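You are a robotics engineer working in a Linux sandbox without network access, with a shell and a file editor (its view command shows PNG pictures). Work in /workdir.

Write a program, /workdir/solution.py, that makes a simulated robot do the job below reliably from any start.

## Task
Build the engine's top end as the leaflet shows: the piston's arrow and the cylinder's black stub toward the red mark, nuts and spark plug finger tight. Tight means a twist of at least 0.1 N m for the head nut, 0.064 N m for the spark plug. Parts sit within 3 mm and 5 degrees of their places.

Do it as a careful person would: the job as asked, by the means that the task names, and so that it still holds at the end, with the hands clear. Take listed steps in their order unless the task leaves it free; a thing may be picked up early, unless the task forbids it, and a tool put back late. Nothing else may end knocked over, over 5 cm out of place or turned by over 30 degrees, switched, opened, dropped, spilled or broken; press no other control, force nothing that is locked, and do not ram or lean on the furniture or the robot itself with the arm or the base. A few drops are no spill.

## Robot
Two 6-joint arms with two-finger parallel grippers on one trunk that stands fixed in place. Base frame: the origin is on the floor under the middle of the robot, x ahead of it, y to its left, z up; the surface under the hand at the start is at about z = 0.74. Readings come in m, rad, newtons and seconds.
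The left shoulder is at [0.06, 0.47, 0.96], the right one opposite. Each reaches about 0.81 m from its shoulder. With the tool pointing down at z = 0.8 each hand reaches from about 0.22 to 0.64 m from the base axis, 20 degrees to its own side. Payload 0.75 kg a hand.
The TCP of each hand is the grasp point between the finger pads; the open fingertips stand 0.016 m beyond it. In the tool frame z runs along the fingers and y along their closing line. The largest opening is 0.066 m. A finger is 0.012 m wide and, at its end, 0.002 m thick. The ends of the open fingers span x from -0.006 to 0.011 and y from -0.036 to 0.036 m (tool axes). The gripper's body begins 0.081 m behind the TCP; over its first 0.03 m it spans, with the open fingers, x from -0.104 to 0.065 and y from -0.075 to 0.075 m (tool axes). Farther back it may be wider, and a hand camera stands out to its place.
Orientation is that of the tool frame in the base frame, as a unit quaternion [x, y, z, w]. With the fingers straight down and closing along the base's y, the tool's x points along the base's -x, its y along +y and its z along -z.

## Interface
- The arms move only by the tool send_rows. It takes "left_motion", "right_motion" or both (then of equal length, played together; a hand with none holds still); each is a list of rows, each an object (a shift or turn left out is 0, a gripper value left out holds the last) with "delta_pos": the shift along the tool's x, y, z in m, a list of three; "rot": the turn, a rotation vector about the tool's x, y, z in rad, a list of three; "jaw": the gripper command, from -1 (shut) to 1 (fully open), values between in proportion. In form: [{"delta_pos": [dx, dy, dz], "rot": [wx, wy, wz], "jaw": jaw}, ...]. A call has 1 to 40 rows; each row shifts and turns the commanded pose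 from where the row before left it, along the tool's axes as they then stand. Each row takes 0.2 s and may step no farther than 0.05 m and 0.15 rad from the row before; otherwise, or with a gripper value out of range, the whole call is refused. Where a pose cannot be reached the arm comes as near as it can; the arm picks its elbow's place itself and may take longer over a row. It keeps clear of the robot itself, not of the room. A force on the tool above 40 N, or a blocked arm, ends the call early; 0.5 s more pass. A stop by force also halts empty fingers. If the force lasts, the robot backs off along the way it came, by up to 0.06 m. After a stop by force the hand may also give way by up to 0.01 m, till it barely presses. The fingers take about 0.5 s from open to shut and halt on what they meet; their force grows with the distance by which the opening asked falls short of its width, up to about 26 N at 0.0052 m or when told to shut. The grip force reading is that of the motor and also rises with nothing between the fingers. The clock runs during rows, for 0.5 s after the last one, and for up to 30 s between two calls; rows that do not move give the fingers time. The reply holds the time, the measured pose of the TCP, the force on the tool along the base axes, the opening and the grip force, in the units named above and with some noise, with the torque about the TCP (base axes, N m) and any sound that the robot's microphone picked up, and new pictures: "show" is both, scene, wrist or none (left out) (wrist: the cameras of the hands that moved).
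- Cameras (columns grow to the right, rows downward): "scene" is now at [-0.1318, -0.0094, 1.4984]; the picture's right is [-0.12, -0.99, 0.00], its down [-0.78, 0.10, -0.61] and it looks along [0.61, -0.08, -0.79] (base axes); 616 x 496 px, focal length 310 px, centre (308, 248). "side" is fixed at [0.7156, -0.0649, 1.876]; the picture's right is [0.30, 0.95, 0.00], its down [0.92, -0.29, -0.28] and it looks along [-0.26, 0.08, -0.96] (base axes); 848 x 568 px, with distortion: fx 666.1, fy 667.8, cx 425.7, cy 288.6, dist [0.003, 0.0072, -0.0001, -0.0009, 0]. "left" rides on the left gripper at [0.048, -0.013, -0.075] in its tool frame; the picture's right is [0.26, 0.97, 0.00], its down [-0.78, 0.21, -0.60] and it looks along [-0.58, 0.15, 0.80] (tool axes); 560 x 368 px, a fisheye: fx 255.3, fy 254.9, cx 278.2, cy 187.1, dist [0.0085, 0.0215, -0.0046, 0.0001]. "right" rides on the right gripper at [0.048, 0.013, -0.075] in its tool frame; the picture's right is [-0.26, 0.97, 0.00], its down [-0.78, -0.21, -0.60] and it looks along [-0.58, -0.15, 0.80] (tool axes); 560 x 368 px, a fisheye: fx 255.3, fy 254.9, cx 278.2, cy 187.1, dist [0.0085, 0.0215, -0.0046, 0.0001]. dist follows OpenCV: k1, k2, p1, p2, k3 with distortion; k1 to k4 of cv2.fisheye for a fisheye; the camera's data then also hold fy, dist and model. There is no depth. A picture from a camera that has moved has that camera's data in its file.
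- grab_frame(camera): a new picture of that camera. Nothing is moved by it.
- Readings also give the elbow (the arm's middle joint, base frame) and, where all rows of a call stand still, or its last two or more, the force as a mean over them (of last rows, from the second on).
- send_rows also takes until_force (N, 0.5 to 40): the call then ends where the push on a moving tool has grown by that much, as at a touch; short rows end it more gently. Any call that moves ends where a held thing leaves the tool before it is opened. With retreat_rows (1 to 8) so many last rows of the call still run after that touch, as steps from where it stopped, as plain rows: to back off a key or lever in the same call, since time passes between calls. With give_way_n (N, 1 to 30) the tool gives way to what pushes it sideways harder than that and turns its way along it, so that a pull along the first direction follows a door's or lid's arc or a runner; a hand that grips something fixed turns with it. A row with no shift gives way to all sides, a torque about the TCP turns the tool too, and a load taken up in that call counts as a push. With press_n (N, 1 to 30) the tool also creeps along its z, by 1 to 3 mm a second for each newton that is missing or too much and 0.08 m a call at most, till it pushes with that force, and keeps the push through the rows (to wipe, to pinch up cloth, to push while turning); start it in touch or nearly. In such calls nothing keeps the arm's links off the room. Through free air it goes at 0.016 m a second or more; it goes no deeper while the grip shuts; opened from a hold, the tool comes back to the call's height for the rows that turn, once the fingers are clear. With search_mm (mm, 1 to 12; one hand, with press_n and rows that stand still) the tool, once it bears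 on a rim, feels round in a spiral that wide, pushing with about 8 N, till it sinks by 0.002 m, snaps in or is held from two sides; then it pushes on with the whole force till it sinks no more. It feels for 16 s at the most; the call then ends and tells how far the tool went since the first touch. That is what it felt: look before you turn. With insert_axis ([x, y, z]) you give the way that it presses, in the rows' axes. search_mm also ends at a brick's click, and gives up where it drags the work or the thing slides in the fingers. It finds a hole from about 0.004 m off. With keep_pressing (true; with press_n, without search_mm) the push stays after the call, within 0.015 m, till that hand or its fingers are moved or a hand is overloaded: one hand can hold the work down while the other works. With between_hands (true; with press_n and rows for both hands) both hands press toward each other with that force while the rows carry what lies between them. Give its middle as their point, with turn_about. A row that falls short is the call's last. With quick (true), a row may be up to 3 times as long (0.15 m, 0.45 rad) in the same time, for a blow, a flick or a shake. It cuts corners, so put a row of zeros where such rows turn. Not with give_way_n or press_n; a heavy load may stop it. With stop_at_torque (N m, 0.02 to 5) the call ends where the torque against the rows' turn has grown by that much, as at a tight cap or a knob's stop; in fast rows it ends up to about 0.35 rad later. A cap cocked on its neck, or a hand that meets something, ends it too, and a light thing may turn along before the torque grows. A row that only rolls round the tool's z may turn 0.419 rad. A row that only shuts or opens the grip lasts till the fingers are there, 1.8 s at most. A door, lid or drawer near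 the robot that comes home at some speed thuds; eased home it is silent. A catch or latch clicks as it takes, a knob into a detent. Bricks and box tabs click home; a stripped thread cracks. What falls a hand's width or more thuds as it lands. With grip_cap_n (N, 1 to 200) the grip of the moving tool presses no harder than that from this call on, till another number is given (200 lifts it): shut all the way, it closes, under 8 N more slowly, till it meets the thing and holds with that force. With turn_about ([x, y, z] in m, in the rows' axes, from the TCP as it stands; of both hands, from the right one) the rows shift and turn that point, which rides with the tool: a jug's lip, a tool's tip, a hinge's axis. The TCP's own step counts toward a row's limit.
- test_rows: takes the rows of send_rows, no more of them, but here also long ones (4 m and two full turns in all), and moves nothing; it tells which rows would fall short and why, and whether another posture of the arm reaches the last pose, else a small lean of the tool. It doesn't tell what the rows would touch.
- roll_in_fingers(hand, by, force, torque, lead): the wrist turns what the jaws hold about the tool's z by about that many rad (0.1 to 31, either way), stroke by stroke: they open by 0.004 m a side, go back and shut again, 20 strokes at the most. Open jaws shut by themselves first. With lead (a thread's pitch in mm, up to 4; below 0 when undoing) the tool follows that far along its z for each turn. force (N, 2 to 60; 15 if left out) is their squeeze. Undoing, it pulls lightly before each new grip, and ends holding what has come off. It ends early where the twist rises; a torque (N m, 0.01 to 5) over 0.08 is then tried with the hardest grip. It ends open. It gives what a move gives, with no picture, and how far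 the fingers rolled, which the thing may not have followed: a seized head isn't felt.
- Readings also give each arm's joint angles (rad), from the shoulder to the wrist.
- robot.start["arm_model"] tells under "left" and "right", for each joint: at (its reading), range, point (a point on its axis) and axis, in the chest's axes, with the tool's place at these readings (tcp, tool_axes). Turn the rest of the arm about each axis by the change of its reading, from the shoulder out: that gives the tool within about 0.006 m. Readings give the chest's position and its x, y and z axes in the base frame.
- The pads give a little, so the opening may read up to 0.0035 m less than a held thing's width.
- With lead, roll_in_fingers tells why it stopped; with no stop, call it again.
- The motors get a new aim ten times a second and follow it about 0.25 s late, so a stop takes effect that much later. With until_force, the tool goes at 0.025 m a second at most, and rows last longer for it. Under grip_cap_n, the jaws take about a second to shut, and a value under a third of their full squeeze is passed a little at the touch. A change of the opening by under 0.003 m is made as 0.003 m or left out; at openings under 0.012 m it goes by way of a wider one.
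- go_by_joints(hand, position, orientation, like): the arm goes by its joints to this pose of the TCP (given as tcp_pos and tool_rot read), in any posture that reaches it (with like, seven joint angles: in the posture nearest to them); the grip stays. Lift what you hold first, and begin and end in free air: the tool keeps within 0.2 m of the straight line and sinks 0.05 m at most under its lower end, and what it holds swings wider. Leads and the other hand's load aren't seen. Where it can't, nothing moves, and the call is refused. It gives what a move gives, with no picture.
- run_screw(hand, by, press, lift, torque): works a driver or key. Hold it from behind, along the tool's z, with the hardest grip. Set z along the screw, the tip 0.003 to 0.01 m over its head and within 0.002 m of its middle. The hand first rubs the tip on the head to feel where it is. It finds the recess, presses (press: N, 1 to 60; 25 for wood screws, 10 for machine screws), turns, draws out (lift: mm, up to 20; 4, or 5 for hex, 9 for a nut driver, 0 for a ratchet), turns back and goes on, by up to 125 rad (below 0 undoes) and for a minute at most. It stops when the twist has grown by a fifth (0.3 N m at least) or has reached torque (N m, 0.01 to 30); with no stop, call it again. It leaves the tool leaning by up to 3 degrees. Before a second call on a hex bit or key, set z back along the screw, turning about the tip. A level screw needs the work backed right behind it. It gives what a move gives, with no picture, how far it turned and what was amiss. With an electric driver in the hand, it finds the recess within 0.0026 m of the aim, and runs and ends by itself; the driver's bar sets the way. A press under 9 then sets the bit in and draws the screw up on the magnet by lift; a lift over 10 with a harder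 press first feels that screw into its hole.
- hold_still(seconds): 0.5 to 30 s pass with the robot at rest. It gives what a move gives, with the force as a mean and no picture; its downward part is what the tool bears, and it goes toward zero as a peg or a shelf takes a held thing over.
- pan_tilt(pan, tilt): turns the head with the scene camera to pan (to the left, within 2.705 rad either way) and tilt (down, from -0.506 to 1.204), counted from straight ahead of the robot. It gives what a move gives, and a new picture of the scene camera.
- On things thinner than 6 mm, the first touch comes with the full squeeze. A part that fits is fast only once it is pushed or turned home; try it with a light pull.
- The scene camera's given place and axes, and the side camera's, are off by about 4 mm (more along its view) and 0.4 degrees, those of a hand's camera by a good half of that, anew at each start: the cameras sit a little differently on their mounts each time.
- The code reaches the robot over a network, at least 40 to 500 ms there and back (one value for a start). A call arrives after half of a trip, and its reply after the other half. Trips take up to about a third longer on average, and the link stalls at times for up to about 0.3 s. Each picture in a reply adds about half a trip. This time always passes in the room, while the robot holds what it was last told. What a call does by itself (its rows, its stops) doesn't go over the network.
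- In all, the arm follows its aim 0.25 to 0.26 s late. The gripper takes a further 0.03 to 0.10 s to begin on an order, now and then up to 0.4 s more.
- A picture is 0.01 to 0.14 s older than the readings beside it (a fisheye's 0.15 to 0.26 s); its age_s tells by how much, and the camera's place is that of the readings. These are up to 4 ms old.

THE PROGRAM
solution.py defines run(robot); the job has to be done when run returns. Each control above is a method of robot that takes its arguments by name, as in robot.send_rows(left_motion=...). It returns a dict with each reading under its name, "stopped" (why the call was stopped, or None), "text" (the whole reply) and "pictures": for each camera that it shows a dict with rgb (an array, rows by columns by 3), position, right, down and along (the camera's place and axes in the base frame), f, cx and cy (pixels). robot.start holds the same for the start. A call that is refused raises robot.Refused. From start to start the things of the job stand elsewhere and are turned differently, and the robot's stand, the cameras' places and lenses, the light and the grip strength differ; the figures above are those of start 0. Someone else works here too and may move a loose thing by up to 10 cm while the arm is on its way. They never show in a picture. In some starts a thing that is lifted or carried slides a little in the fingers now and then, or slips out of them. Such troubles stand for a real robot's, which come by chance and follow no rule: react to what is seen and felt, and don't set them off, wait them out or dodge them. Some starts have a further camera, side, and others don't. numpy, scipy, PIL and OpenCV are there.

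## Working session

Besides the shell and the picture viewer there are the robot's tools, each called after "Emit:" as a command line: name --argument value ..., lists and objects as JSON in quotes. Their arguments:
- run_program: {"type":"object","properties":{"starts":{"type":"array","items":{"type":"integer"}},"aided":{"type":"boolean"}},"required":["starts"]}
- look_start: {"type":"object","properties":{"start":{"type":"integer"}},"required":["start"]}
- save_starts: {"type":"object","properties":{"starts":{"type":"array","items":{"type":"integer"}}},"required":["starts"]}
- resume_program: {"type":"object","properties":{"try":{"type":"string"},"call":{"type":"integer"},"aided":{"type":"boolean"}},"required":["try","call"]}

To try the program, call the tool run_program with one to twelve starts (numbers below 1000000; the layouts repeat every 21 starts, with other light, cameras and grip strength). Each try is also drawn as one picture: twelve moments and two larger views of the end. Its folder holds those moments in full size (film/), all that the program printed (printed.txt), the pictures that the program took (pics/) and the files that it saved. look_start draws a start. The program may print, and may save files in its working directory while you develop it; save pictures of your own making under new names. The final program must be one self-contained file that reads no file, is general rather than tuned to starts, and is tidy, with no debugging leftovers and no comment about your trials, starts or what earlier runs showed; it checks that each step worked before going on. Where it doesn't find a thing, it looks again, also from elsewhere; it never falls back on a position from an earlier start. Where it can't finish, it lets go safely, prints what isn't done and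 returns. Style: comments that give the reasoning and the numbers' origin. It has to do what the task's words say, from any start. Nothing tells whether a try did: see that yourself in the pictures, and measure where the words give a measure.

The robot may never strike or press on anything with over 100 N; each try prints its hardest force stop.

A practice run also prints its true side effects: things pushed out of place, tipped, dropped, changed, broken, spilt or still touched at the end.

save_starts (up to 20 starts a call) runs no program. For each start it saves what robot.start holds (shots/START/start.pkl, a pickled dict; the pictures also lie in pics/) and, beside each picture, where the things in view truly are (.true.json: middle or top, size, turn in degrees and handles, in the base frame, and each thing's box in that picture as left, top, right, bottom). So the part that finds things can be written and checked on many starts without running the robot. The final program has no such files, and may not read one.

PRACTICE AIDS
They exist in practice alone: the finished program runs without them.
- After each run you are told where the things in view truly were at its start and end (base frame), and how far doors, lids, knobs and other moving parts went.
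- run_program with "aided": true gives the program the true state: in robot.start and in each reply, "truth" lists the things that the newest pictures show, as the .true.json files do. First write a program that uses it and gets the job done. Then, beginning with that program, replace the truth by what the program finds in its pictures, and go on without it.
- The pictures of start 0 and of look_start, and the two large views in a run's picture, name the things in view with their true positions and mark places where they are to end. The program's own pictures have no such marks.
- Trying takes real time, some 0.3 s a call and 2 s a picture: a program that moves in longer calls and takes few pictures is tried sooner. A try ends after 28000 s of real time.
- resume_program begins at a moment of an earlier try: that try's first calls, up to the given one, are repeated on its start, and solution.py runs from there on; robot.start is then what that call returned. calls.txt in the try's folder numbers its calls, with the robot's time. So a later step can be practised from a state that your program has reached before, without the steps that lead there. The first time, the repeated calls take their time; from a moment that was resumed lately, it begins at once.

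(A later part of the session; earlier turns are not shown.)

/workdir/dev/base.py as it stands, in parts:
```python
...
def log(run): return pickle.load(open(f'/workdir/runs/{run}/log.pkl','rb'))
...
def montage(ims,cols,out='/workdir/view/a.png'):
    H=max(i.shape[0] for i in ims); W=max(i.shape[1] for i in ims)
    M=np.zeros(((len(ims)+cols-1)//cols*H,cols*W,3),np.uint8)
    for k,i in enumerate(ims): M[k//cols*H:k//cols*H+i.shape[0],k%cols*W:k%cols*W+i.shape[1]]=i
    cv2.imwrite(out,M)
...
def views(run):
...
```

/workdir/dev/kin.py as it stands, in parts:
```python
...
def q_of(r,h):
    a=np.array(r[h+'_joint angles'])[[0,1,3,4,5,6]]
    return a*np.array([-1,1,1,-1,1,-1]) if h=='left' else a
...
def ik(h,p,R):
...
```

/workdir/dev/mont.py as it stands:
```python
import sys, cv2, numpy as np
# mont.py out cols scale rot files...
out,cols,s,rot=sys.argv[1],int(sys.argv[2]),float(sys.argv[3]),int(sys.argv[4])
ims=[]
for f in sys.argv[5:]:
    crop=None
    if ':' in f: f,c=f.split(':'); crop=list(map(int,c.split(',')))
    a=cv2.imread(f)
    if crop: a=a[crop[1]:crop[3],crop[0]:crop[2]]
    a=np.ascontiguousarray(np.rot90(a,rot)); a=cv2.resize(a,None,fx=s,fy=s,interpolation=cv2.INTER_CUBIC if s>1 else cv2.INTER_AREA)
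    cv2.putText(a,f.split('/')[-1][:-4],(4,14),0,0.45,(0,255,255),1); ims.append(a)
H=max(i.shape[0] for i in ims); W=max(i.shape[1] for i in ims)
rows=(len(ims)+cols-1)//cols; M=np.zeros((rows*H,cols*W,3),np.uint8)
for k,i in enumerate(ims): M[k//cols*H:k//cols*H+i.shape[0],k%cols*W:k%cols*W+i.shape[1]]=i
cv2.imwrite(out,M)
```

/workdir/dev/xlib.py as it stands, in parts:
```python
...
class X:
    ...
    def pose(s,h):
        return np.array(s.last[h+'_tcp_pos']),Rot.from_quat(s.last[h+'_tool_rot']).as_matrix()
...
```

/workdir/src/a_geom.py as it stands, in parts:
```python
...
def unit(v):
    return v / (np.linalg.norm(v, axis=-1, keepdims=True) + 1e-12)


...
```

Emit:
run_program --starts '[16,13]' --aided true

```text
start 16: the program ran to its end; ended at 595 s after 292 calls; force stops 0; side effects: none; picture: runs/005_start16/film.png
truly, at the start (base frame, m): piston middle [0.6, -0.043, 0.757], turned 131.0 degrees; wrist pin middle [0.434, 0.106, 0.766], turned -98.0 degrees; green base gasket middle [0.448, 0.226, 0.763], turned -98.0 degrees; finned cylinder middle [0.344, 0.11, 0.772], turned -152.0 degrees; copper head gasket middle [0.389, -0.335, 0.763], turned -90.0 degrees; cylinder head middle [0.354, -0.575, 0.751], turned -14.0 degrees; head nut middle [0.461, -0.315, 0.758], turned 123.0 degrees; head nut middle [0.538, -0.391, 0.758], turned -128.0 degrees; head nut middle [0.485, -0.537, 0.748], turned -28.0 degrees; head nut middle [0.477, -0.257, 0.747], turned 9.0 degrees; spark plug middle [0.331, -0.219, 0.748], turned -10.0 degrees; head parts board middle [0.444, -0.395, 0.753], turned -90.0 degrees; piston parts board middle [0.494, 0.158, 0.752], turned -98.0 degrees
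truly, at the end (base frame, m): piston middle [0.6, -0.043, 0.757], turned 131.0 degrees; wrist pin middle [0.434, 0.106, 0.766], turned -98.0 degrees; green base gasket middle [0.448, 0.226, 0.763], turned -98.0 degrees; finned cylinder middle [0.346, 0.113, 0.772], turned -160.0 degrees; copper head gasket middle [0.389, -0.335, 0.763], turned -90.0 degrees; cylinder head middle [0.354, -0.575, 0.751], turned -14.0 degrees; head nut middle [0.461, -0.315, 0.758], turned 123.0 degrees; head nut middle [0.538, -0.391, 0.758], turned -128.0 degrees; head nut middle [0.485, -0.537, 0.748], turned -28.0 degrees; head nut middle [0.477, -0.257, 0.747], turned 9.0 degrees; spark plug middle [0.331, -0.219, 0.748], turned -10.0 degrees; head parts board middle [0.444, -0.395, 0.753], turned -90.0 degrees; piston parts board middle [0.494, 0.158, 0.752], turned -98.0 degrees
P 0 0 [ 4.  9. -4. -9.  5.  9.] [ 0.3 -0.1 -2.6]
P 0 1 [ 2. -3. -6. -5. -5.  7.] [2.1 1.  3.5]
P 0 2 [-2. -0. -2.  2. -7. -3.] [1.7 1.  0.2]
P 0 3 [-3. -0.  0.  7. -5. -3.] [ 0.8  0.6 -0.6]
P 0 4 [-3.  4.  1.  5.  2. -3.] [-0.1 -0.5 -2.4]
P 1 0 [ 2.  6. -7. -7.  9.  2.] [ 0.1 -0.3 -0.2]
P 1 1 [  4.  -3.   2. -10.   9.   3.] [-1.5 -2.1  0.9]
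P 1 2 [ 2.  3.  6. -2.  0.  3.] [-1.   0.  -2.1]
P 1 3 [ 2.  3.  4.  0. -2.  2.] [-0.8  0.4 -2.4]
P 1 4 [-0.  3.  4.  0. -2.  2.] [-0.5  0.2 -2. ]
P 2 0 [ 1.  0.  3. -6.  4.  2.] [-1.  -0.8 -1.5]
P 2 1 [ 1.  7. -6. -4.  4.  2.] [ 0.8  0.5 -1.7]
P 2 2 [ 1.  7. -8.  1. -3.  2.] [ 1.5  1.9 -1. ]
P 2 3 [ 0.  0. -8.  3. -3.  0.] [1.6 1.7 2.2]
P 2 4 [ 0. -5. -1.  3. -5.  0.] [0.8 0.7 1.6]
P 3 0 [  4.   2. -10.  -6.  14.   3.] [-0.2  0.2  1.7]
P 3 1 [ 2.  0. -6. -8. 14.  9.] [-0.6 -0.8  2.2]
P 3 2 [-1. -2. -1. -1.  2.  3.] [ 0.5 -0.7  0.6]
P 3 3 [-3.  2.  8. -1. -5.  3.] [ 0.6 -1.  -3.2]
P 3 4 [-3.  2. 11. -1. -7. -2.] [-0.1 -1.4 -4. ]
P 4 0 [ 3.  1. 13. -6. -1.  7.] [-2.1 -1.8 -4.9]
P 4 1 [ 3.  7. -3. -3.  2. -2.] [-0.3  1.  -2.4]
P 4 2 [  2.   3. -10.   1.   7.  -0.] [0.4 1.2 1.1]
P 4 3 [  2.   3. -10.   1.   7.  -2.] [0.5 1.1 1.6]
P 4 4 [  0.   1. -10.   1.   6.  -3.] [1.2 0.8 2.6]
P 5 0 [  7.   2. -12. -12.  11.   8.] [0.2 0.5 2.1]
P 5 1 [ 2.  2. -3. -1. 11.  3.] [-1.2 -0.7  0.2]
P 5 2 [-0.  0.  2. -1. -1.  3.] [-0.2 -0.1 -1.1]
P 5 3 [-2.  0.  2. -1. -1.  1.] [ 0.4 -0.6 -1.4]
P 5 4 [-2.  0.  2. -1. -1.  1.] [ 0.4 -0.7 -1.2]
P 6 0 [ 3.  9. -4. -5.  1.  2.] [ 0.6  0.8 -3. ]
P 6 1 [ 1. 11. -5. -9.  1. -0.] [ 2.1 -0.5 -2.6]
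P 6 2 [-1. -0. -7. -3.  3. -1.] [ 1.5 -0.2  1.7]
P 6 3 [-1. -2. -7. -3. -1. -1.] [ 1.8 -0.2  3.1]
P 6 4 [-1.  4.  0.  2. -6. -1.] [ 1.   0.6 -1.4]
P 7 0 [  4.   4. -12.  -6.  13.   6.] [0.1 0.7 1.3]
P 7 1 [ 4. -2. -4. -4. 13.  8.] [-2.4  0.   1.2]
P 7 2 [ 2.  4.  2. -1.  1.  2.] [-0.6  0.1 -2.9]
P 7 3 [-0.  4.  3.  1. -6. -6.] [ 0.3  0.6 -3. ]
P 7 4 [-0.  4.  3.  1. -6. -3.] [ 0.3  0.5 -2.6]
P 8 0 [ 3. 11. -7. -3. 14. -0.] [-0.9 -0.3 -2.5]
P 8 1 [  1.   9. -10.  -3.   6.   5.] [ 1.5  1.2 -1.1]
P 8 2 [ 1.  2. -7. -3. -0.  5.] [1.4 1.4 1.6]
P 8 3 [-1. -3.  4.  0. -3. -6.] [-0.2 -0.3  0.7]
P 8 4 [-1.  2.  7.  0. -3. -0.] [-0.4 -0.7 -2.8]
P 9 0 [  2.   6. -10.  -6.   5.   6.] [1.4 0.7 0.6]
P 9 1 [ 2.  2. -6. -6.  7.  4.] [ 0.6 -0.   1.2]
P 9 2 [ 2. -1.  1. -3.  5. -3.] [-1.  -0.8  0.3]
P 9 3 [-2. -5.  4.  4.  2. -7.] [-0.9 -0.9  0.5]
P 9 4 [-2.  9.  6.  4.  0. -1.] [-0.4 -0.5 -5.6]

start 13: the program ran to its end; ended at 616 s after 301 calls; force stops 0; side effects: none; picture: runs/005_start13/film.png
truly, at the start (base frame, m): piston middle [0.537, 0.071, 0.757], turned 78.0 degrees; wrist pin middle [0.405, 0.183, 0.766], turned -95.0 degrees; green base gasket middle [0.412, 0.303, 0.763], turned -95.0 degrees; finned cylinder middle [0.318, 0.032, 0.767], turned 98.0 degrees; copper head gasket middle [0.468, -0.221, 0.763], turned -80.0 degrees; cylinder head middle [0.31, -0.155, 0.751], turned 102.0 degrees; head nut middle [0.369, -0.267, 0.748], turned -37.0 degrees; head nut middle [0.374, -0.166, 0.748], turned 30.0 degrees; head nut middle [0.465, -0.419, 0.748], turned 0.0 degrees; head nut middle [0.287, -0.466, 0.748], turned 121.0 degrees; spark plug middle [0.592, -0.402, 0.748], turned -66.0 degrees; head parts board middle [0.532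, -0.27, 0.753], turned -80.0 degrees; piston parts board middle [0.462, 0.238, 0.752], turned -95.0 degrees
truly, at the end (base frame, m): piston middle [0.537, 0.071, 0.757], turned 78.0 degrees; wrist pin middle [0.405, 0.183, 0.766], turned -95.0 degrees; green base gasket middle [0.412, 0.303, 0.763], turned -95.0 degrees; finned cylinder middle [0.318, 0.032, 0.767], turned 98.0 degrees; copper head gasket middle [0.468, -0.221, 0.763], turned -80.0 degrees; cylinder head middle [0.31, -0.155, 0.751], turned 102.0 degrees; head nut middle [0.369, -0.267, 0.748], turned -37.0 degrees; head nut middle [0.374, -0.166, 0.748], turned 30.0 degrees; head nut middle [0.465, -0.419, 0.748], turned 0.0 degrees; head nut middle [0.287, -0.466, 0.748], turned 121.0 degrees; spark plug middle [0.592, -0.402, 0.748], turned -66.0 degrees; piston parts board middle [0.462, 0.238, 0.752], turned -95.0 degrees; head parts board middle [0.532, -0.27, 0.753], turned -80.0 degrees
2. -3.  0. -0. -5. -1.] [1.1 0.3 1. ]
P 0 4 [-2. -0.  1. -0. -5. -1.] [ 0.9  0.4 -0.2]
P 1 0 [-2. -1. -3.  2.  4.  0.] [ 0.2 -0.5  1.5]
P 1 1 [-0. -1. -3. -3.  5.  3.] [-0.2 -0.5  1.9]
P 1 2 [ 2. -3. -1. -3.  5.  3.] [-0.8 -0.3  1.5]
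P 1 3 [ 2.  3.  2.  0.  0. -4.] [-1.1  0.1 -1.5]
P 1 4 [ 2.  3.  2.  0. -2.  0.] [-0.7  0.4 -1.4]
P 2 0 [  0.   9. -11.   3.   6.  -1.] [ 1.3  1.2 -0.9]
P 2 1 [ -4.   7. -13.   4.  -3.  -3.] [3.5 1.9 0.1]
P 2 2 [-4. -1. -2.  4. -5. -3.] [1.9 0.5 0.9]
P 2 3 [-2. -1.  1.  1. -5.  0.] [ 1.  -0.5  0.1]
P 2 4 [ 0. -3.  3.  1. -3.  2.] [ 0.3 -0.2  0.4]
P 3 0 [  2.   0. -10.  -1.   7.  -0.] [0.3 1.2 2.9]
P 3 1 [-1. -3.  2. -3.  7.  2.] [-0.9 -1.7  0.6]
P 3 2 [-1. -2.  6. -1. -0.  2.] [-0.2 -1.3 -0.8]
P 3 3 [-1.  0.  6. -1. -4.  2.] [ 0.1 -0.9 -2. ]
P 3 4 [-1.  0.  6. -1. -0.  2.] [-0.4 -1.4 -2. ]
P 4 0 [-2.  3. -1.  1.  2.  2.] [ 0.4 -0.8 -1.2]
P 4 1 [ 0.  3. -6.  4. -1. -2.] [1.3 1.3 0. ]
P 4 2 [ 0.  1. -8.  4.  0. -2.] [1.4 1.5 1.5]
P 4 3 [ 0. -6. -1.  4. -7. -2.] [0.6 1.3 2.4]
P 4 4 [ 0. -2.  2. -1. -3. -2.] [ 0.1  0.1 -0.5]
P 5 0 [-0.  2. -5. -1. 13.  1.] [-0.8 -1.6 -0.1]
P 5 1 [-2. -5. -3.  4.  4. -1.] [-0.  -0.9  2.5]
P 5 2 [-3.  0.  1.  0. -1. -1.] [ 1.  -1.3 -0.7]
P 5 3 [-0.  2.  2. -1. -3.  3.] [ 0.5 -0.3 -1.5]
P 5 4 [-0.  2.  1.  2.  2. -2.] [-0.5 -0.1 -1.3]
P 6 0 [ 1.  2.  2.  2. -2.  2.] [-0.4  0.7 -1.2]
P 6 1 [ 1.  2. -7. -3. -2.  2.] [2.  0.7 1. ]
P 6 2 [-1. -0. -9.  0. -2. -1.] [2.3 0.8 2.1]
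P 6 3 [-1. -2. -2.  0. -2. -0.] [ 1.1 -0.2  1.3]
P 6 4 [-1. -2.  0.  0. -2. -1.] [ 0.5 -0.5  0.8]
P 7 0 [ -1.   0. -12.   2.  12.   2.] [0.5 0.1 3.3]
P 7 1 [-1. -3. -2.  2.  8.  2.] [-1.2 -0.8  1.4]
P 7 2 [-0. -3.  3.  1. -0.  1.] [-0.7 -0.2 -0.2]
P 7 3 [-0. -2.  5.  1. -4. -1.] [-0.5 -0.1 -1.2]
P 7 4 [-0.  4.  5. -3. -4. -1.] [ 0.  -0.6 -3.8]
P 8 0 [ 1.  7. -7.  2.  4. -2.] [ 0.8  1.3 -0.9]
P 8 1 [-1.  7. -8.  2.  2.  1.] [ 1.7  1.4 -0.6]
P 8 2 [ -3.   2. -10.   2.   2.  -2.] [1.9 1.1 2.2]
P 8 3 [-3. -3. -0.  2. -5. -2.] [0.8 0.1 1.2]
P 8 4 [-3. -0.  7. -2. -3. -2.] [ 0.2 -1.3 -2.6]
P 9 0 [  2.   4. -12.  -1.  12.   2.] [-0.2  0.7  1.7]
P 9 1 [-2. -1. -6.  1. 12. -3.] [-1.  -0.9  1.9]
P 9 2 [-2. -5.  1.  1.  0. -3.] [-0.1 -0.7  1.1]
P 9 3 [-2.  1.  8.  2. -7. -3.] [ 0.  -0.4 -2.7]
P 9 4 [-2.  4.  8.  2. -3. -3.] [-0.6 -0.7 -4.7]
jmove right [ 0.228 -0.435  0.97 ] dq [ -47.  -86. -113.   68.  197. -199.] stopped in row 40 (right hand): the arm was blocked (upper arm on something outside); the commanded pose is now the measured one
```

```bash
cd /workdir; cat > dev/fr2.py <<'E'
exec(open('/workdir/dev/base.py').read())
sys.path.insert(0,'dev'); import kin
L=log('005_start13'); h='right'
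i0=[i for i,e in enumerate(L) if e[1].get('right_motion')==[{}]][0]
q0=kin.ik(h,*L[i0][3][h])
for n,k,r,c in L[i0-1:i0+31]:
    q=kin.q_of(r,h); qc=kin.ik(h,*c[h])
    print(r['t'],' | '.join('%4d %4d'%(round((a-z)*1e3),round((b-z)*1e3)) for a,b,z in zip(qc,q,q0)),r[h+'_tcp_pos'],r[h+'_contact_force'])
E
python3 dev/fr2.py; P=runs/005_start16/pics; python3 dev/mont.py view/a.png 4 0.85 2 $(ls $P/*right.png | grep -v 000_ | head -6 | sed -n '1p;3p;5p;6p') $(ls $P/*left.png | grep -v 000_ | sed -n 7,13p)
```

```text
71.9    0    0 |    0   26 |    0    3 |    0    2 |    0    2 |    0   -7 [0.4196, -0.1995, 0.9867] [-1.0, 0.4, -7.8]
72.8    0    0 |    0   26 |    0    3 |    0    2 |    0    4 |    0   -3 [0.4195, -0.1997, 0.9877] [3.0, 2.9, -4.9]
73.7    0    0 |    0   25 |    0    2 |    0    2 |    0    4 |    0   -3 [0.4197, -0.1997, 0.988] [3.1, 1.5, -5.8]
74.6    0    0 |    0   25 |    0    2 |    0    2 |    0    4 |    0   -3 [0.4198, -0.1996, 0.9881] [3.1, 3.4, -5.8]
75.5    0    0 |    0   25 |    0    2 |    0    0 |    0    4 |    0   -3 [0.4199, -0.1997, 0.9884] [3.4, 3.5, -4.3]
76.3    0    0 |    0   25 |    0    2 |    0    0 |    0    4 |    0   -3 [0.4199, -0.1998, 0.9888] [3.4, 3.5, -5.4]
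77.2    0    0 |    0   23 |    0    0 |    0    0 |    0    4 |    0   -3 [0.4199, -0.1998, 0.9891] [3.9, 3.9, -3.5]
78.0   -1   -2 |  -22    5 |   -9   -7 |    9    9 |  -12    1 |    3   -2 [0.4209, -0.1976, 0.9995] [0.3, 0.9, -6.9]
79.0    1   -2 |   16   12 |   -7  -12 |    8    9 |  -15   -5 |    3    0 [0.4228, -0.1964, 0.9987] [-11.5, -10.0, -4.6]
79.9    2    0 |  -20    5 |   -2   -9 |    6    9 |  -13   -8 |    1    2 [0.4224, -0.1964, 1.0003] [16.7, 11.4, 4.0]
80.9    2   -2 |   16    4 |    1   -5 |    5    7 |   -9   -8 |   -2   -3 [0.4219, -0.1972, 0.9995] [0.7, 1.6, 5.4]
81.8    3   -2 |   19    7 |    1   -4 |    5    7 |   -4   -8 |   -1   -3 [0.4217, -0.1971, 0.9983] [1.5, -0.3, 4.3]
82.7   23   17 |  -34   -7 |    8    0 |  -32  -26 |   20   20 |    6    2 [0.4152, -0.2003, 1.0032] [14.8, 11.2, 1.7]
83.5   24   19 |  -33   -7 |   11    0 |  -34  -31 |   17   21 |    6    5 [0.4148, -0.2003, 1.0036] [13.5, 8.8, 2.0]
84.4   24   21 |  -32   -9 |   13    2 |  -32  -31 |   12   21 |    4    5 [0.4142, -0.2001, 1.0032] [13.9, 10.5, 3.9]
85.3   23   21 |    4   -3 |   14    5 |  -30  -28 |    8   16 |    1   -2 [0.4139, -0.1997, 1.0002] [-2.8, -1.5, 2.8]
86.2   21   21 |  -32   -3 |   13    5 |  -30  -28 |    8   14 |    4    2 [0.4143, -0.1994, 1.0003] [9.4, 7.4, -0.3]
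87.1   -4   -3 |   16   14 |   -6  -14 |    1    2 |  -15    1 |   -4   -3 [0.4238, -0.1987, 0.998] [-13.3, -8.4, -3.8]
88.0   -4   -7 |  -22   12 |    3  -16 |   -1    3 |  -20   -8 |   -4   -5 [0.426, -0.198, 0.999] [16.0, 12.9, 4.1]
88.9   -1   -7 |  -28    4 |   13   -5 |   -4    3 |  -18  -10 |   -1   -5 [0.4244, -0.1994, 0.9998] [16.3, 12.7, 2.6]
89.8    2   -5 |  -28    4 |   15   -2 |   -7    0 |  -14  -10 |    1   -2 [0.4235, -0.2004, 0.999] [15.5, 11.0, 1.8]
90.7    4   -3 |  -28    2 |   15    0 |   -7    0 |  -11   -8 |    1    0 [0.4228, -0.2001, 0.9993] [15.9, 11.3, 2.6]
91.6  -19  -16 |  -43  -14 |   20    5 |  -17  -14 |    4    6 |   33   28 [0.4235, -0.2096, 1.0048] [13.2, 10.4, 1.2]
92.5  -21  -19 |  -43  -17 |   28   17 |  -17  -16 |   -1    6 |   33   30 [0.4223, -0.2125, 1.0025] [13.8, 11.0, 3.1]
93.3  -21  -19 |   -5  -16 |   27   21 |  -15  -14 |   -6   -1 |   32   30 [0.423, -0.2121, 1.0011] [-0.5, 0.4, 5.2]
94.2  -21  -19 |   -4  -14 |   22   21 |  -15  -14 |   -6   -5 |   30   30 [0.4233, -0.2117, 0.9999] [-8.1, -4.3, -0.7]
95.1  -21  -19 |   -4  -14 |   18   21 |  -15  -14 |   -3   -1 |   29   30 [0.4228, -0.2122, 0.9999] [-13.9, -8.4, -6.0]
95.9   10    5 |   15    7 |   -2    0 |   -2   -3 |  -14   -3 |    6    9 [0.4197, -0.1981, 0.997] [-12.9, -10.4, -3.6]
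96.8   12    7 |  -23    7 |   -2   -5 |   -2    0 |  -16   -6 |    4    5 [0.4206, -0.196, 0.9982] [-0.2, -1.8, -8.4]
97.8   12    7 |  -26    5 |    2   -7 |   -4    0 |  -16   -5 |    6    5 [0.4207, -0.1958, 0.9997] [6.9, 5.4, -4.4]
98.7   12    7 |  -27   -2 |    9    0 |   -7    0 |  -16  -12 |    7    5 [0.4199, -0.196, 1.0006] [16.6, 11.2, 4.8]
99.6   12    7 |   13    2 |    9    3 |  -10   -5 |  -11   -8 |    9    5 [0.4194, -0.1972, 0.9977] [1.3, 0.7, 5.6]
```

View /workdir/view/a.png

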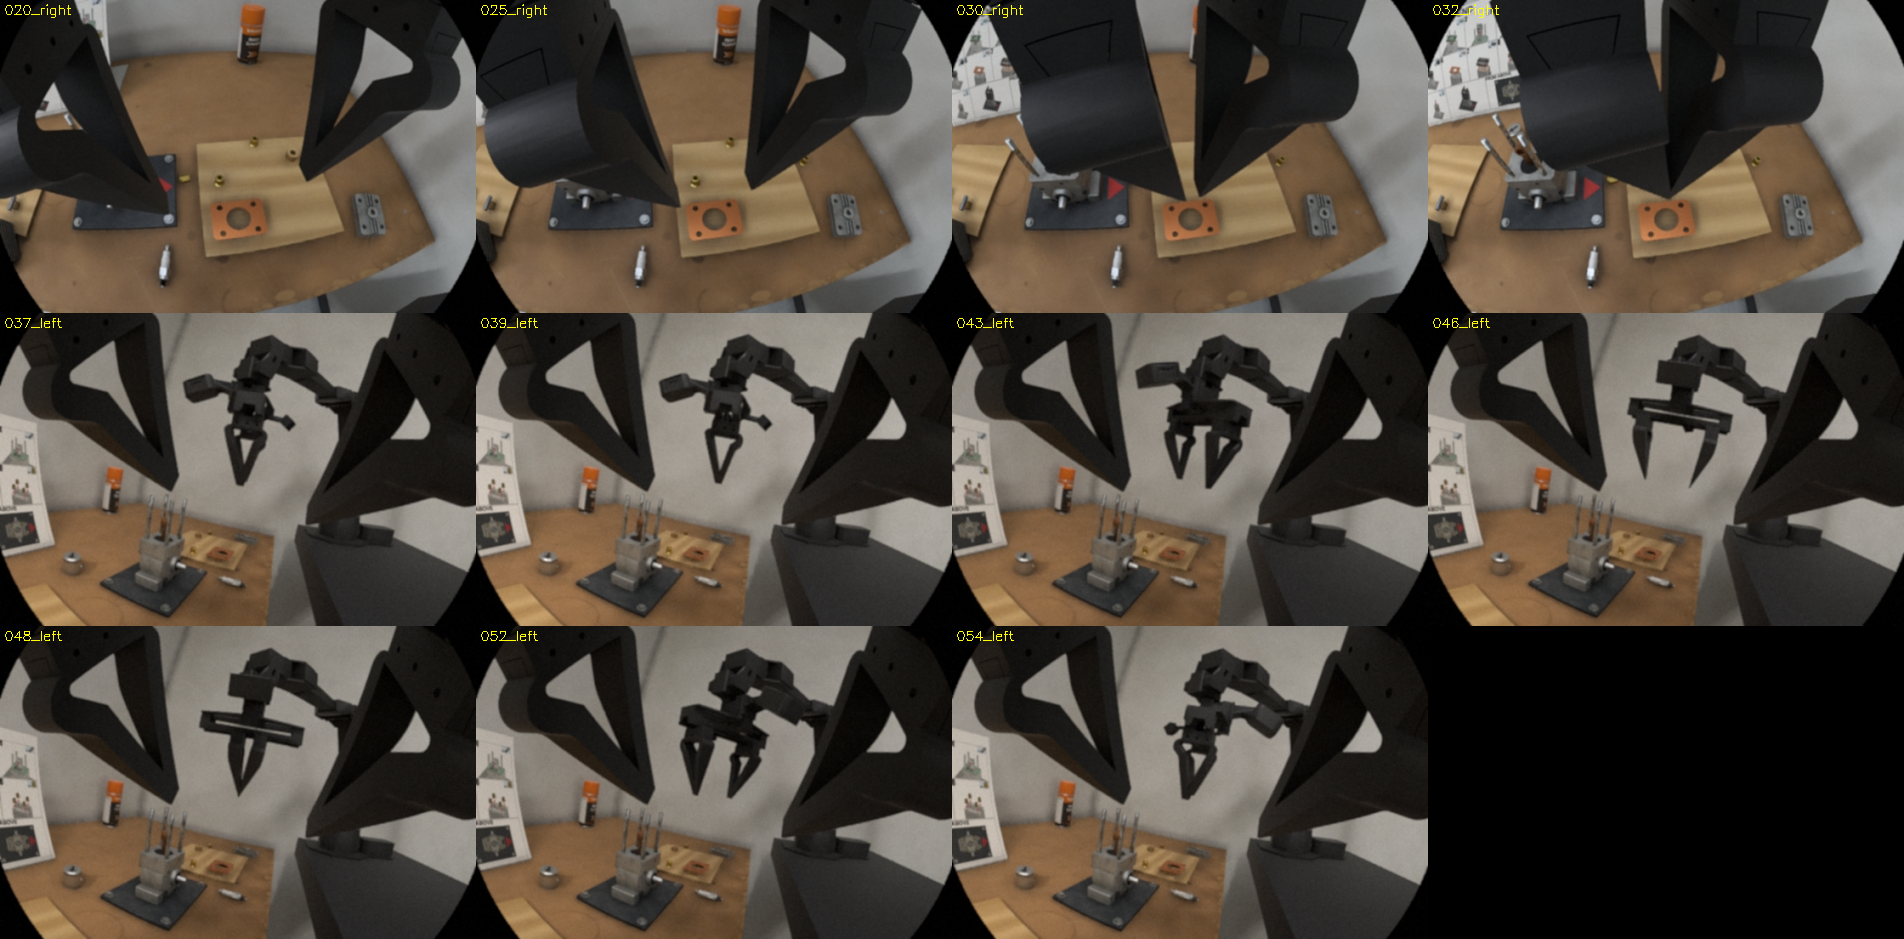

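```bash
cd /workdir; cat > dev/fing0.py <<'E'
exec(open('/workdir/dev/base.py').read())
vs=views('005_start13')
ims=[]
for k in (6,8):
    v=vs[k]; print(v.hand,v.reply['right_grip_width'])
    a=(255*(v.rgb[...,::-1]/255.)**0.5).astype(np.uint8)[110:368,20:540]; a=cv2.resize(a,None,fx=3,fy=3,interpolation=cv2.INTER_CUBIC)
    for x in range(50,540,50): cv2.line(a,((x-20)*3+1,0),((x-20)*3+1,10),(0,255,255)); cv2.putText(a,str(x),((x-20)*3,22),0,0.45,(0,255,255))
    for y in range(150,368,50): cv2.line(a,(0,(y-110)*3+1),(10,(y-110)*3+1),(0,255,255)); cv2.putText(a,str(y),(12,(y-110)*3+5),0,0.45,(0,255,255))
    ims.append(a)
montage(ims,1)
print([ (v.hand,v.reply[v.hand+'_grip_width']) for v in vs[:12]])
E
python3 dev/fing0.py
```

```text
right 0.0659
right 0.0331
[('left', 0.0659), ('left', 0.05), ('left', 0.0331), ('left', 0.0169), ('left', 0.0061), ('left', 0.0), ('right', 0.0659), ('right', 0.05), ('right', 0.0331), ('right', 0.0158), ('right', 0.0061), ('right', 0.0)]
```

View /workdir/view/a.png

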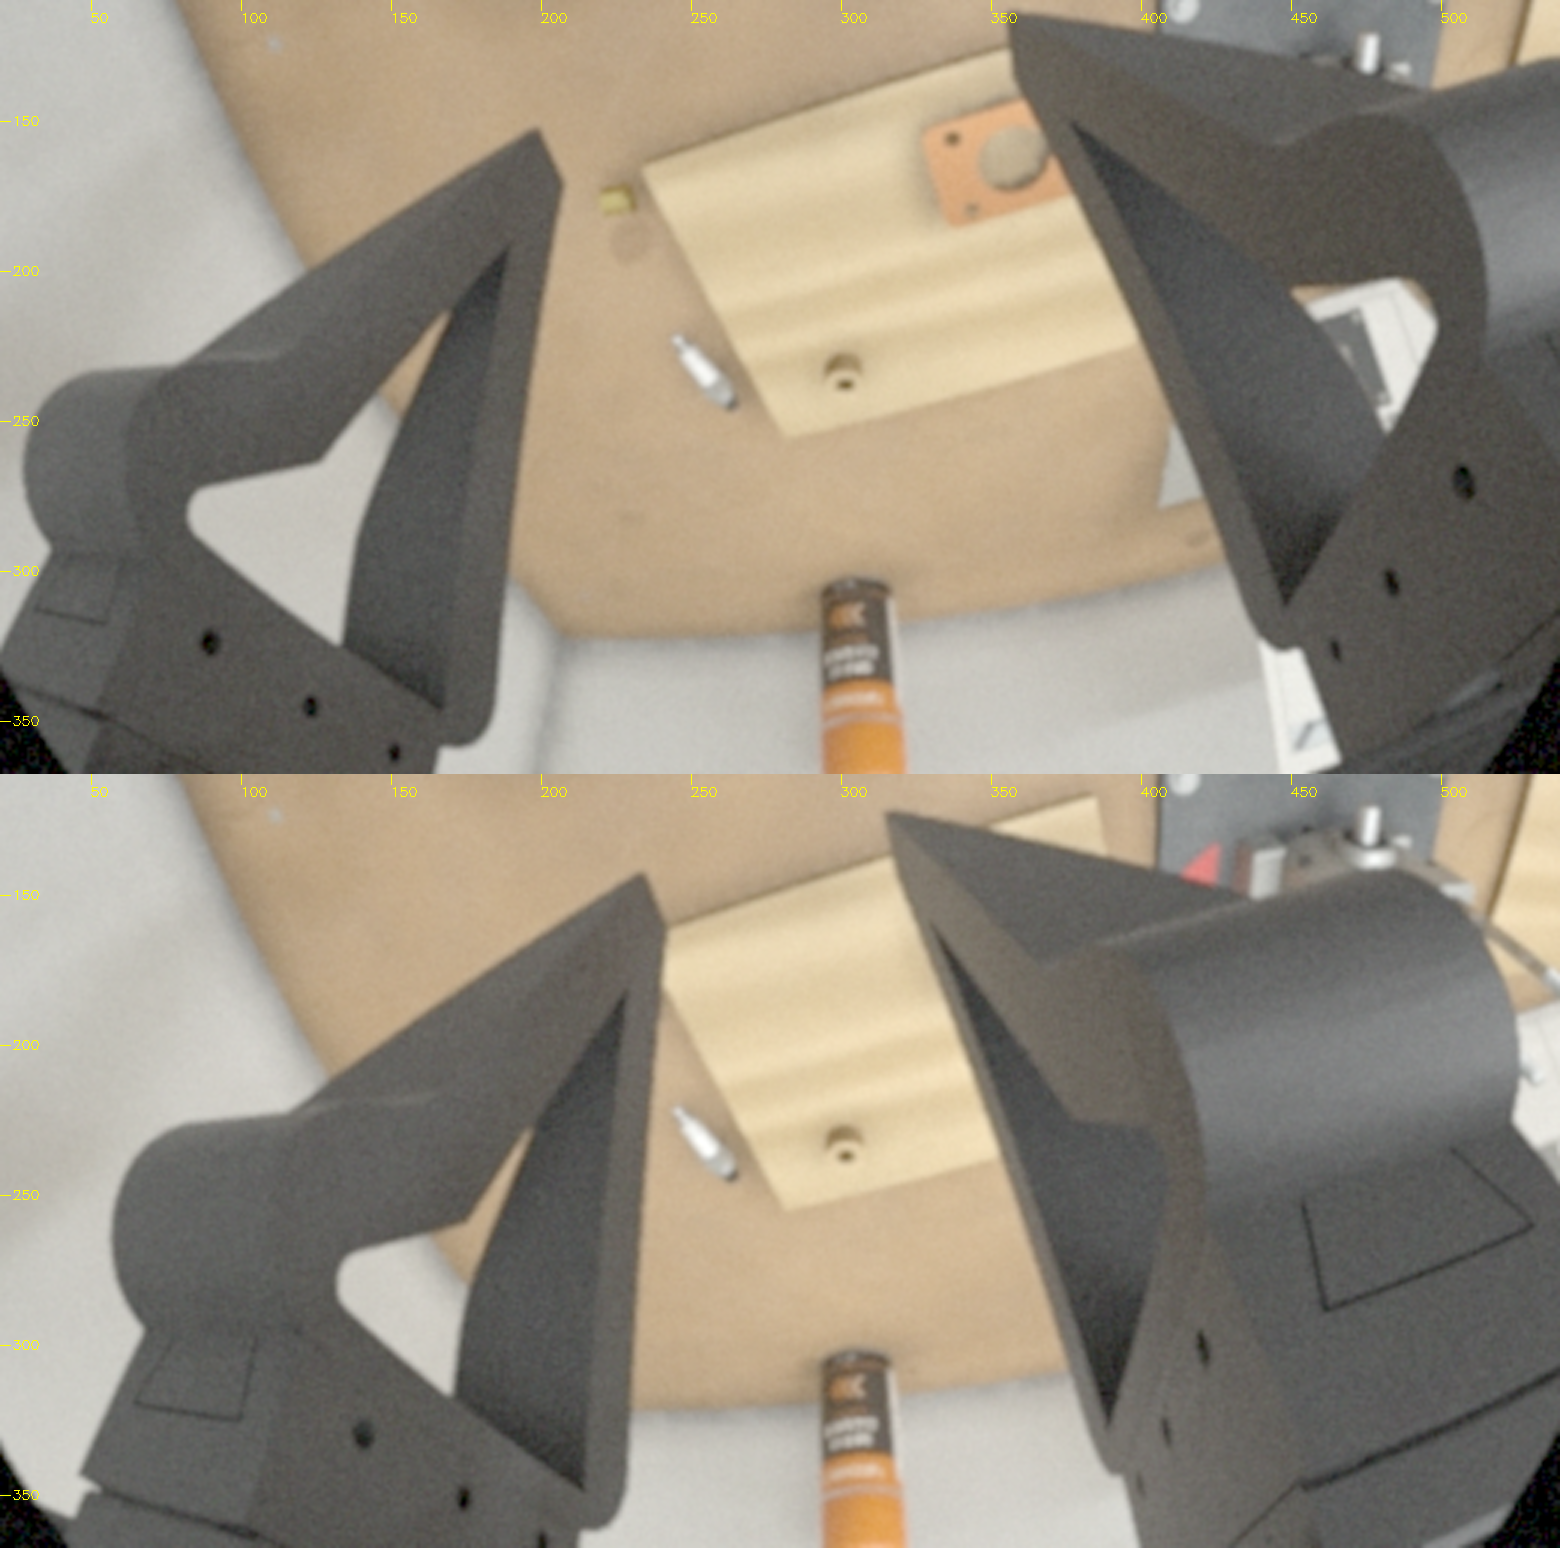

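```bash
cd /workdir; cat > dev/fing1.py <<'E'
exec(open('/workdir/dev/base.py').read())
vs=views('005_start13')
def mount(v):
    tool=pose(v.reply[v.hand+'_tcp_pos'],Rotation.from_quat(v.reply[v.hand+'_tool_rot']).as_matrix())
    return inv(tool)@v.told
for h in ('left','right'):
    M=[mount(v) for v in vs if v.hand==h]; print(h,np.mean([m[:3,3] for m in M],0)*1e3,Rotation.from_matrix([m[:3,:3] for m in M]).mean().as_matrix().round(4).tolist())
v=vs[6]; C=mount(v)
def on(px,y):
    uv=np.array([px[0]/3+20-0.33,px[1]/3+110-0.33]); d=C[:3,:3]@v.ray(uv); return C[:3,3],d
def tri(obs):
    A=[];b=[]
    for px,y in obs:
        o,d=on(px,y); P=np.eye(3)-np.outer(d,d); S=np.diag([1,np.sign(y),1]); A.append(P@S); b.append(P@(o-Y*y))
    x=np.linalg.lstsq(np.vstack(A),np.concatenate(b),rcond=None)[0]; return x*1e3,(np.vstack(A)@x-np.concatenate(b)).std()*1e3
a,b=0.033,0.01655
print('A',tri([((538,128),-a),((1008,12),a),((642,99),-b),((887,38),b)]))
print('B',tri([((563,185),-a),((1013,72),a),((668,158),-b)]))
print('C',tri([((493,722),-a),((1258,628),a),((627,730),-b),((1100,682),b)]))
print('D',tri([((513,240),-a),((1072,118),a),((627,214),-b),((932,145),b)]))
print('E',tri([((322,460),-a),((467,446),-b),((1070,346),b)]))
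print('F',tri([((443,710),-a),((1285,603),a),((585,716),-b),((1110,655),b)]))
print('hole',tri([((210,642),-a),((1463,482),a),((363,661),-b),((1203,573),b)]))
print('neck',tri([((1275,147),a),((1043,193),b),((278,358),-a),((420,325),-b)]))
print('bulge in',tri([((128,430),-a),((275,420),-b),((1487,290),a),((1200,385),b)]))
print('bulge top in',tri([((1380,115),a),((1110,172),b),((185,368),-a),((320,335),-b)]))
print('mark corner',tri([((108,623),-a),((242,645),-b),((1323,536),b)]))
print('mark corner2',tri([((36,610),-a),((137,630),-b),((1533,450),b)]))
E
python3 dev/fing1.py; P=runs/005_start13/pics; python3 dev/mont.py view/a.png 3 3 2 $(ls $P/*left.png | grep -v 000_ | sed -n '7p;10p;11p' | sed 's/$/:170,130,380,360/')
```

```text
left [ 47.385 -12.619 -74.462] [[0.2563, -0.7756, -0.5768], [0.9666, 0.2056, 0.153], [-0.0001, -0.5967, 0.8024]]
right [ 47.947  12.544 -74.085] [[-0.2558, -0.7758, -0.5768], [0.9667, -0.2054, -0.1524], [-0.0003, -0.5966, 0.8025]]
A (array([ 7.771,  0.261, 18.051]), np.float64(0.1370492158753623))
B (array([-0.849, -0.499, 16.186]), np.float64(0.3610589584203453))
C (array([-28.206,   7.683, -51.055]), np.float64(0.27903936508424143))
D (array([0.903, 2.246, 0.802]), np.float64(0.132010113086869))
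E (array([  9.548,   5.756, -40.772]), np.float64(0.08351583849181599))
F (array([-18.402,   7.432, -52.589]), np.float64(0.11340661648972815))
hole (array([ 11.01 ,   7.931, -59.492]), np.float64(0.07687537185323352))
neck (array([ 19.253,   5.289, -37.171]), np.float64(0.16924377097209872))
bulge in (array([ 25.104,   5.592, -54.49 ]), np.float64(1.5794646394903646))
bulge top in (array([ 24.936,   7.432, -43.797]), np.float64(0.21051188120649064))
mark corner (array([ 17.631,  11.452, -62.175]), np.float64(0.03065325669565777))
mark corner2 (array([ 17.484,  24.066, -62.199]), np.float64(0.09704351844631938))
```

View /workdir/view/a.png

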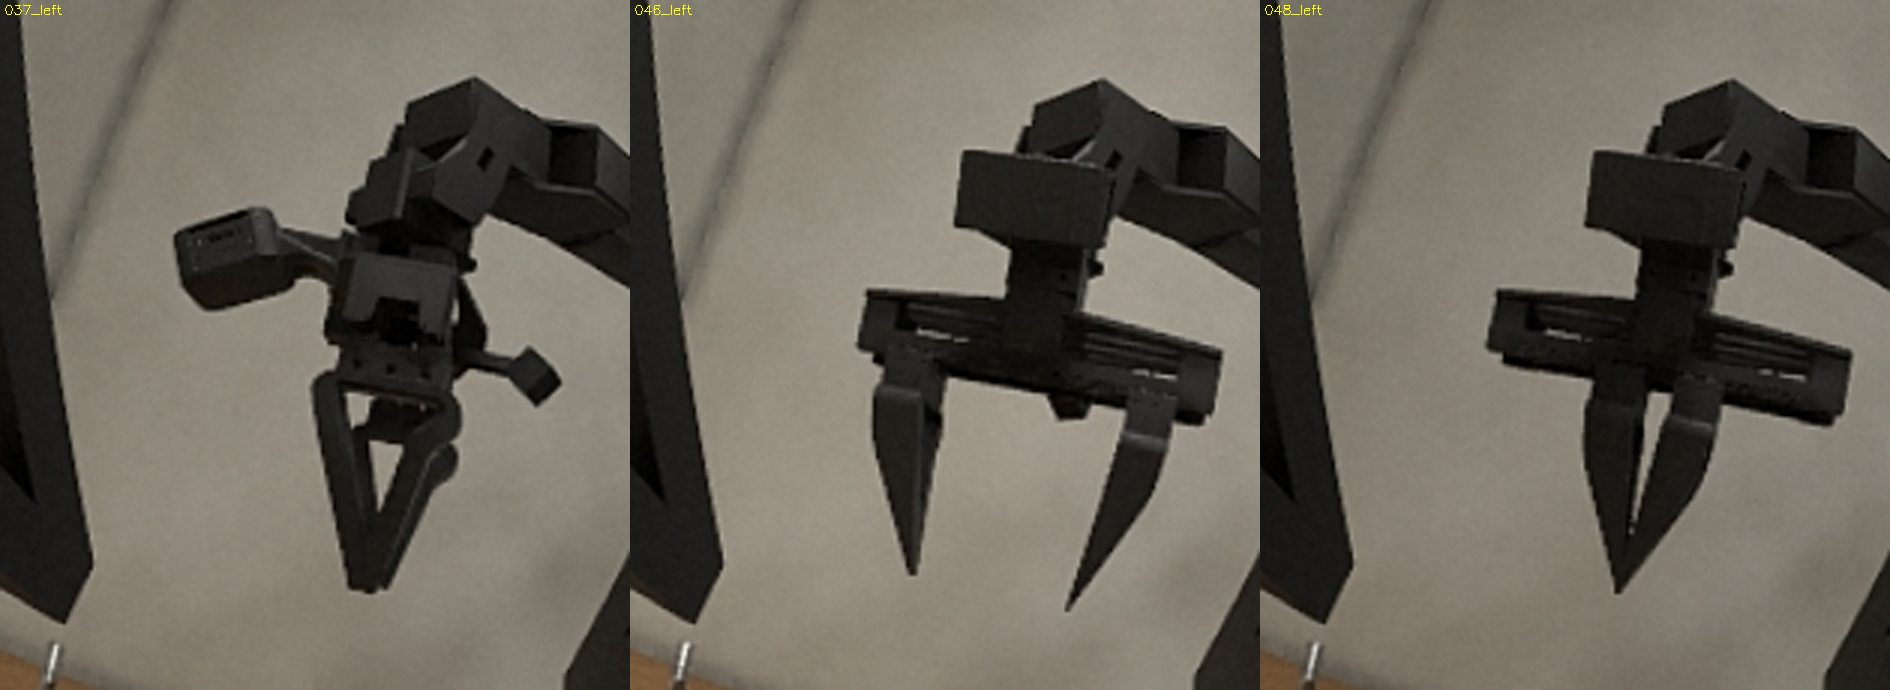

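```bash
cd /workdir; cat >> dev/fing1.py <<'E'
print('---')
A=np.array([7.77,0,18.05])*1e-3; N=np.array([19.25,0,-37.17])*1e-3; n=unit(np.cross(N-A,Y))
for px,y in [((185,368),-a),((360,240),-a),((500,152),-a),((1430,90),a),((1200,44),a),((1050,17),a),((290,338),-b),((470,205),-b),((1250,125),b),((1050,75),b)]:
    o,d=on(px,y); p=o+d*((A-o)@n)/(d@n); print(np.round([p[0]*1e3,(abs(p[1])-abs(y))*1e3,p[2]*1e3],1))
print('bulge outline on y=26 / 7.5')
for px,y,yy in [((100,372),-a,26),((50,395),-a,26),((25,460),-a,26),((50,545),-a,26),((0,660),-a,26),((190,350),-b,26),((135,385),-b,26),((112,460),-b,26),((145,555),-b,26),((80,700),-b,26),((1420,97),b,26),((1490,150),b,26),((1518,260),b,26),((1512,345),b,26),
   ((1380,115),a,7.5),((1450,165),a,7.5),((1487,290),a,7.5),((1480,365),a,7.5),((160,400),-a,7.5),((128,450),-a,7.5),((138,560),-a,7.5),((470,742),-a,7.7),((440,748),-a,7.7)]:
    o,d=on(px,y); p=o+d*(y+np.sign(y)*yy*1e-3-o[1])/d[1]; print(np.round(p[[0,2]]*1e3,1),end=' ')
E
python3 dev/fing1.py | sed -n '/---/,$p'
```

```text
---
[ 19.1  19.4 -36.5]
[ 14.2  11.8 -12.9]
[9.6 2.4 9. ]
[ 18.4  22.7 -33.3]
[ 13.9  12.7 -11.6]
[ 9.1  4.  11.5]
[ 18.7  21.9 -34.7]
[ 13.8  13.8 -11. ]
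[ 18.3  22.3 -32.8]
[ 14.1  13.1 -12.4]
bulge outline on y=26 / 7.5
[ 23.5 -40.4] [ 26.1 -45.9] [ 24.6 -52.1] [ 18.4 -56.5] [ 17.5 -67.5] [ 24.  -40.8] [ 26.2 -46.8] [ 24.5 -52.6] [ 18.3 -56.6] [ 18.1 -68.5] [ 26.6 -45.2] [ 26.8 -51. ] [ 23. -55.] [ 18.9 -56.9] [ 25.3 -44.3] [ 26.  -50.4] [ 21.9 -55.3] [ 18.2 -56.9] [ 24.7 -47.1] [ 24.7 -52. ] [ 19.8 -57.9] [-24.5 -54.4] [-19.6 -56.7] 
```

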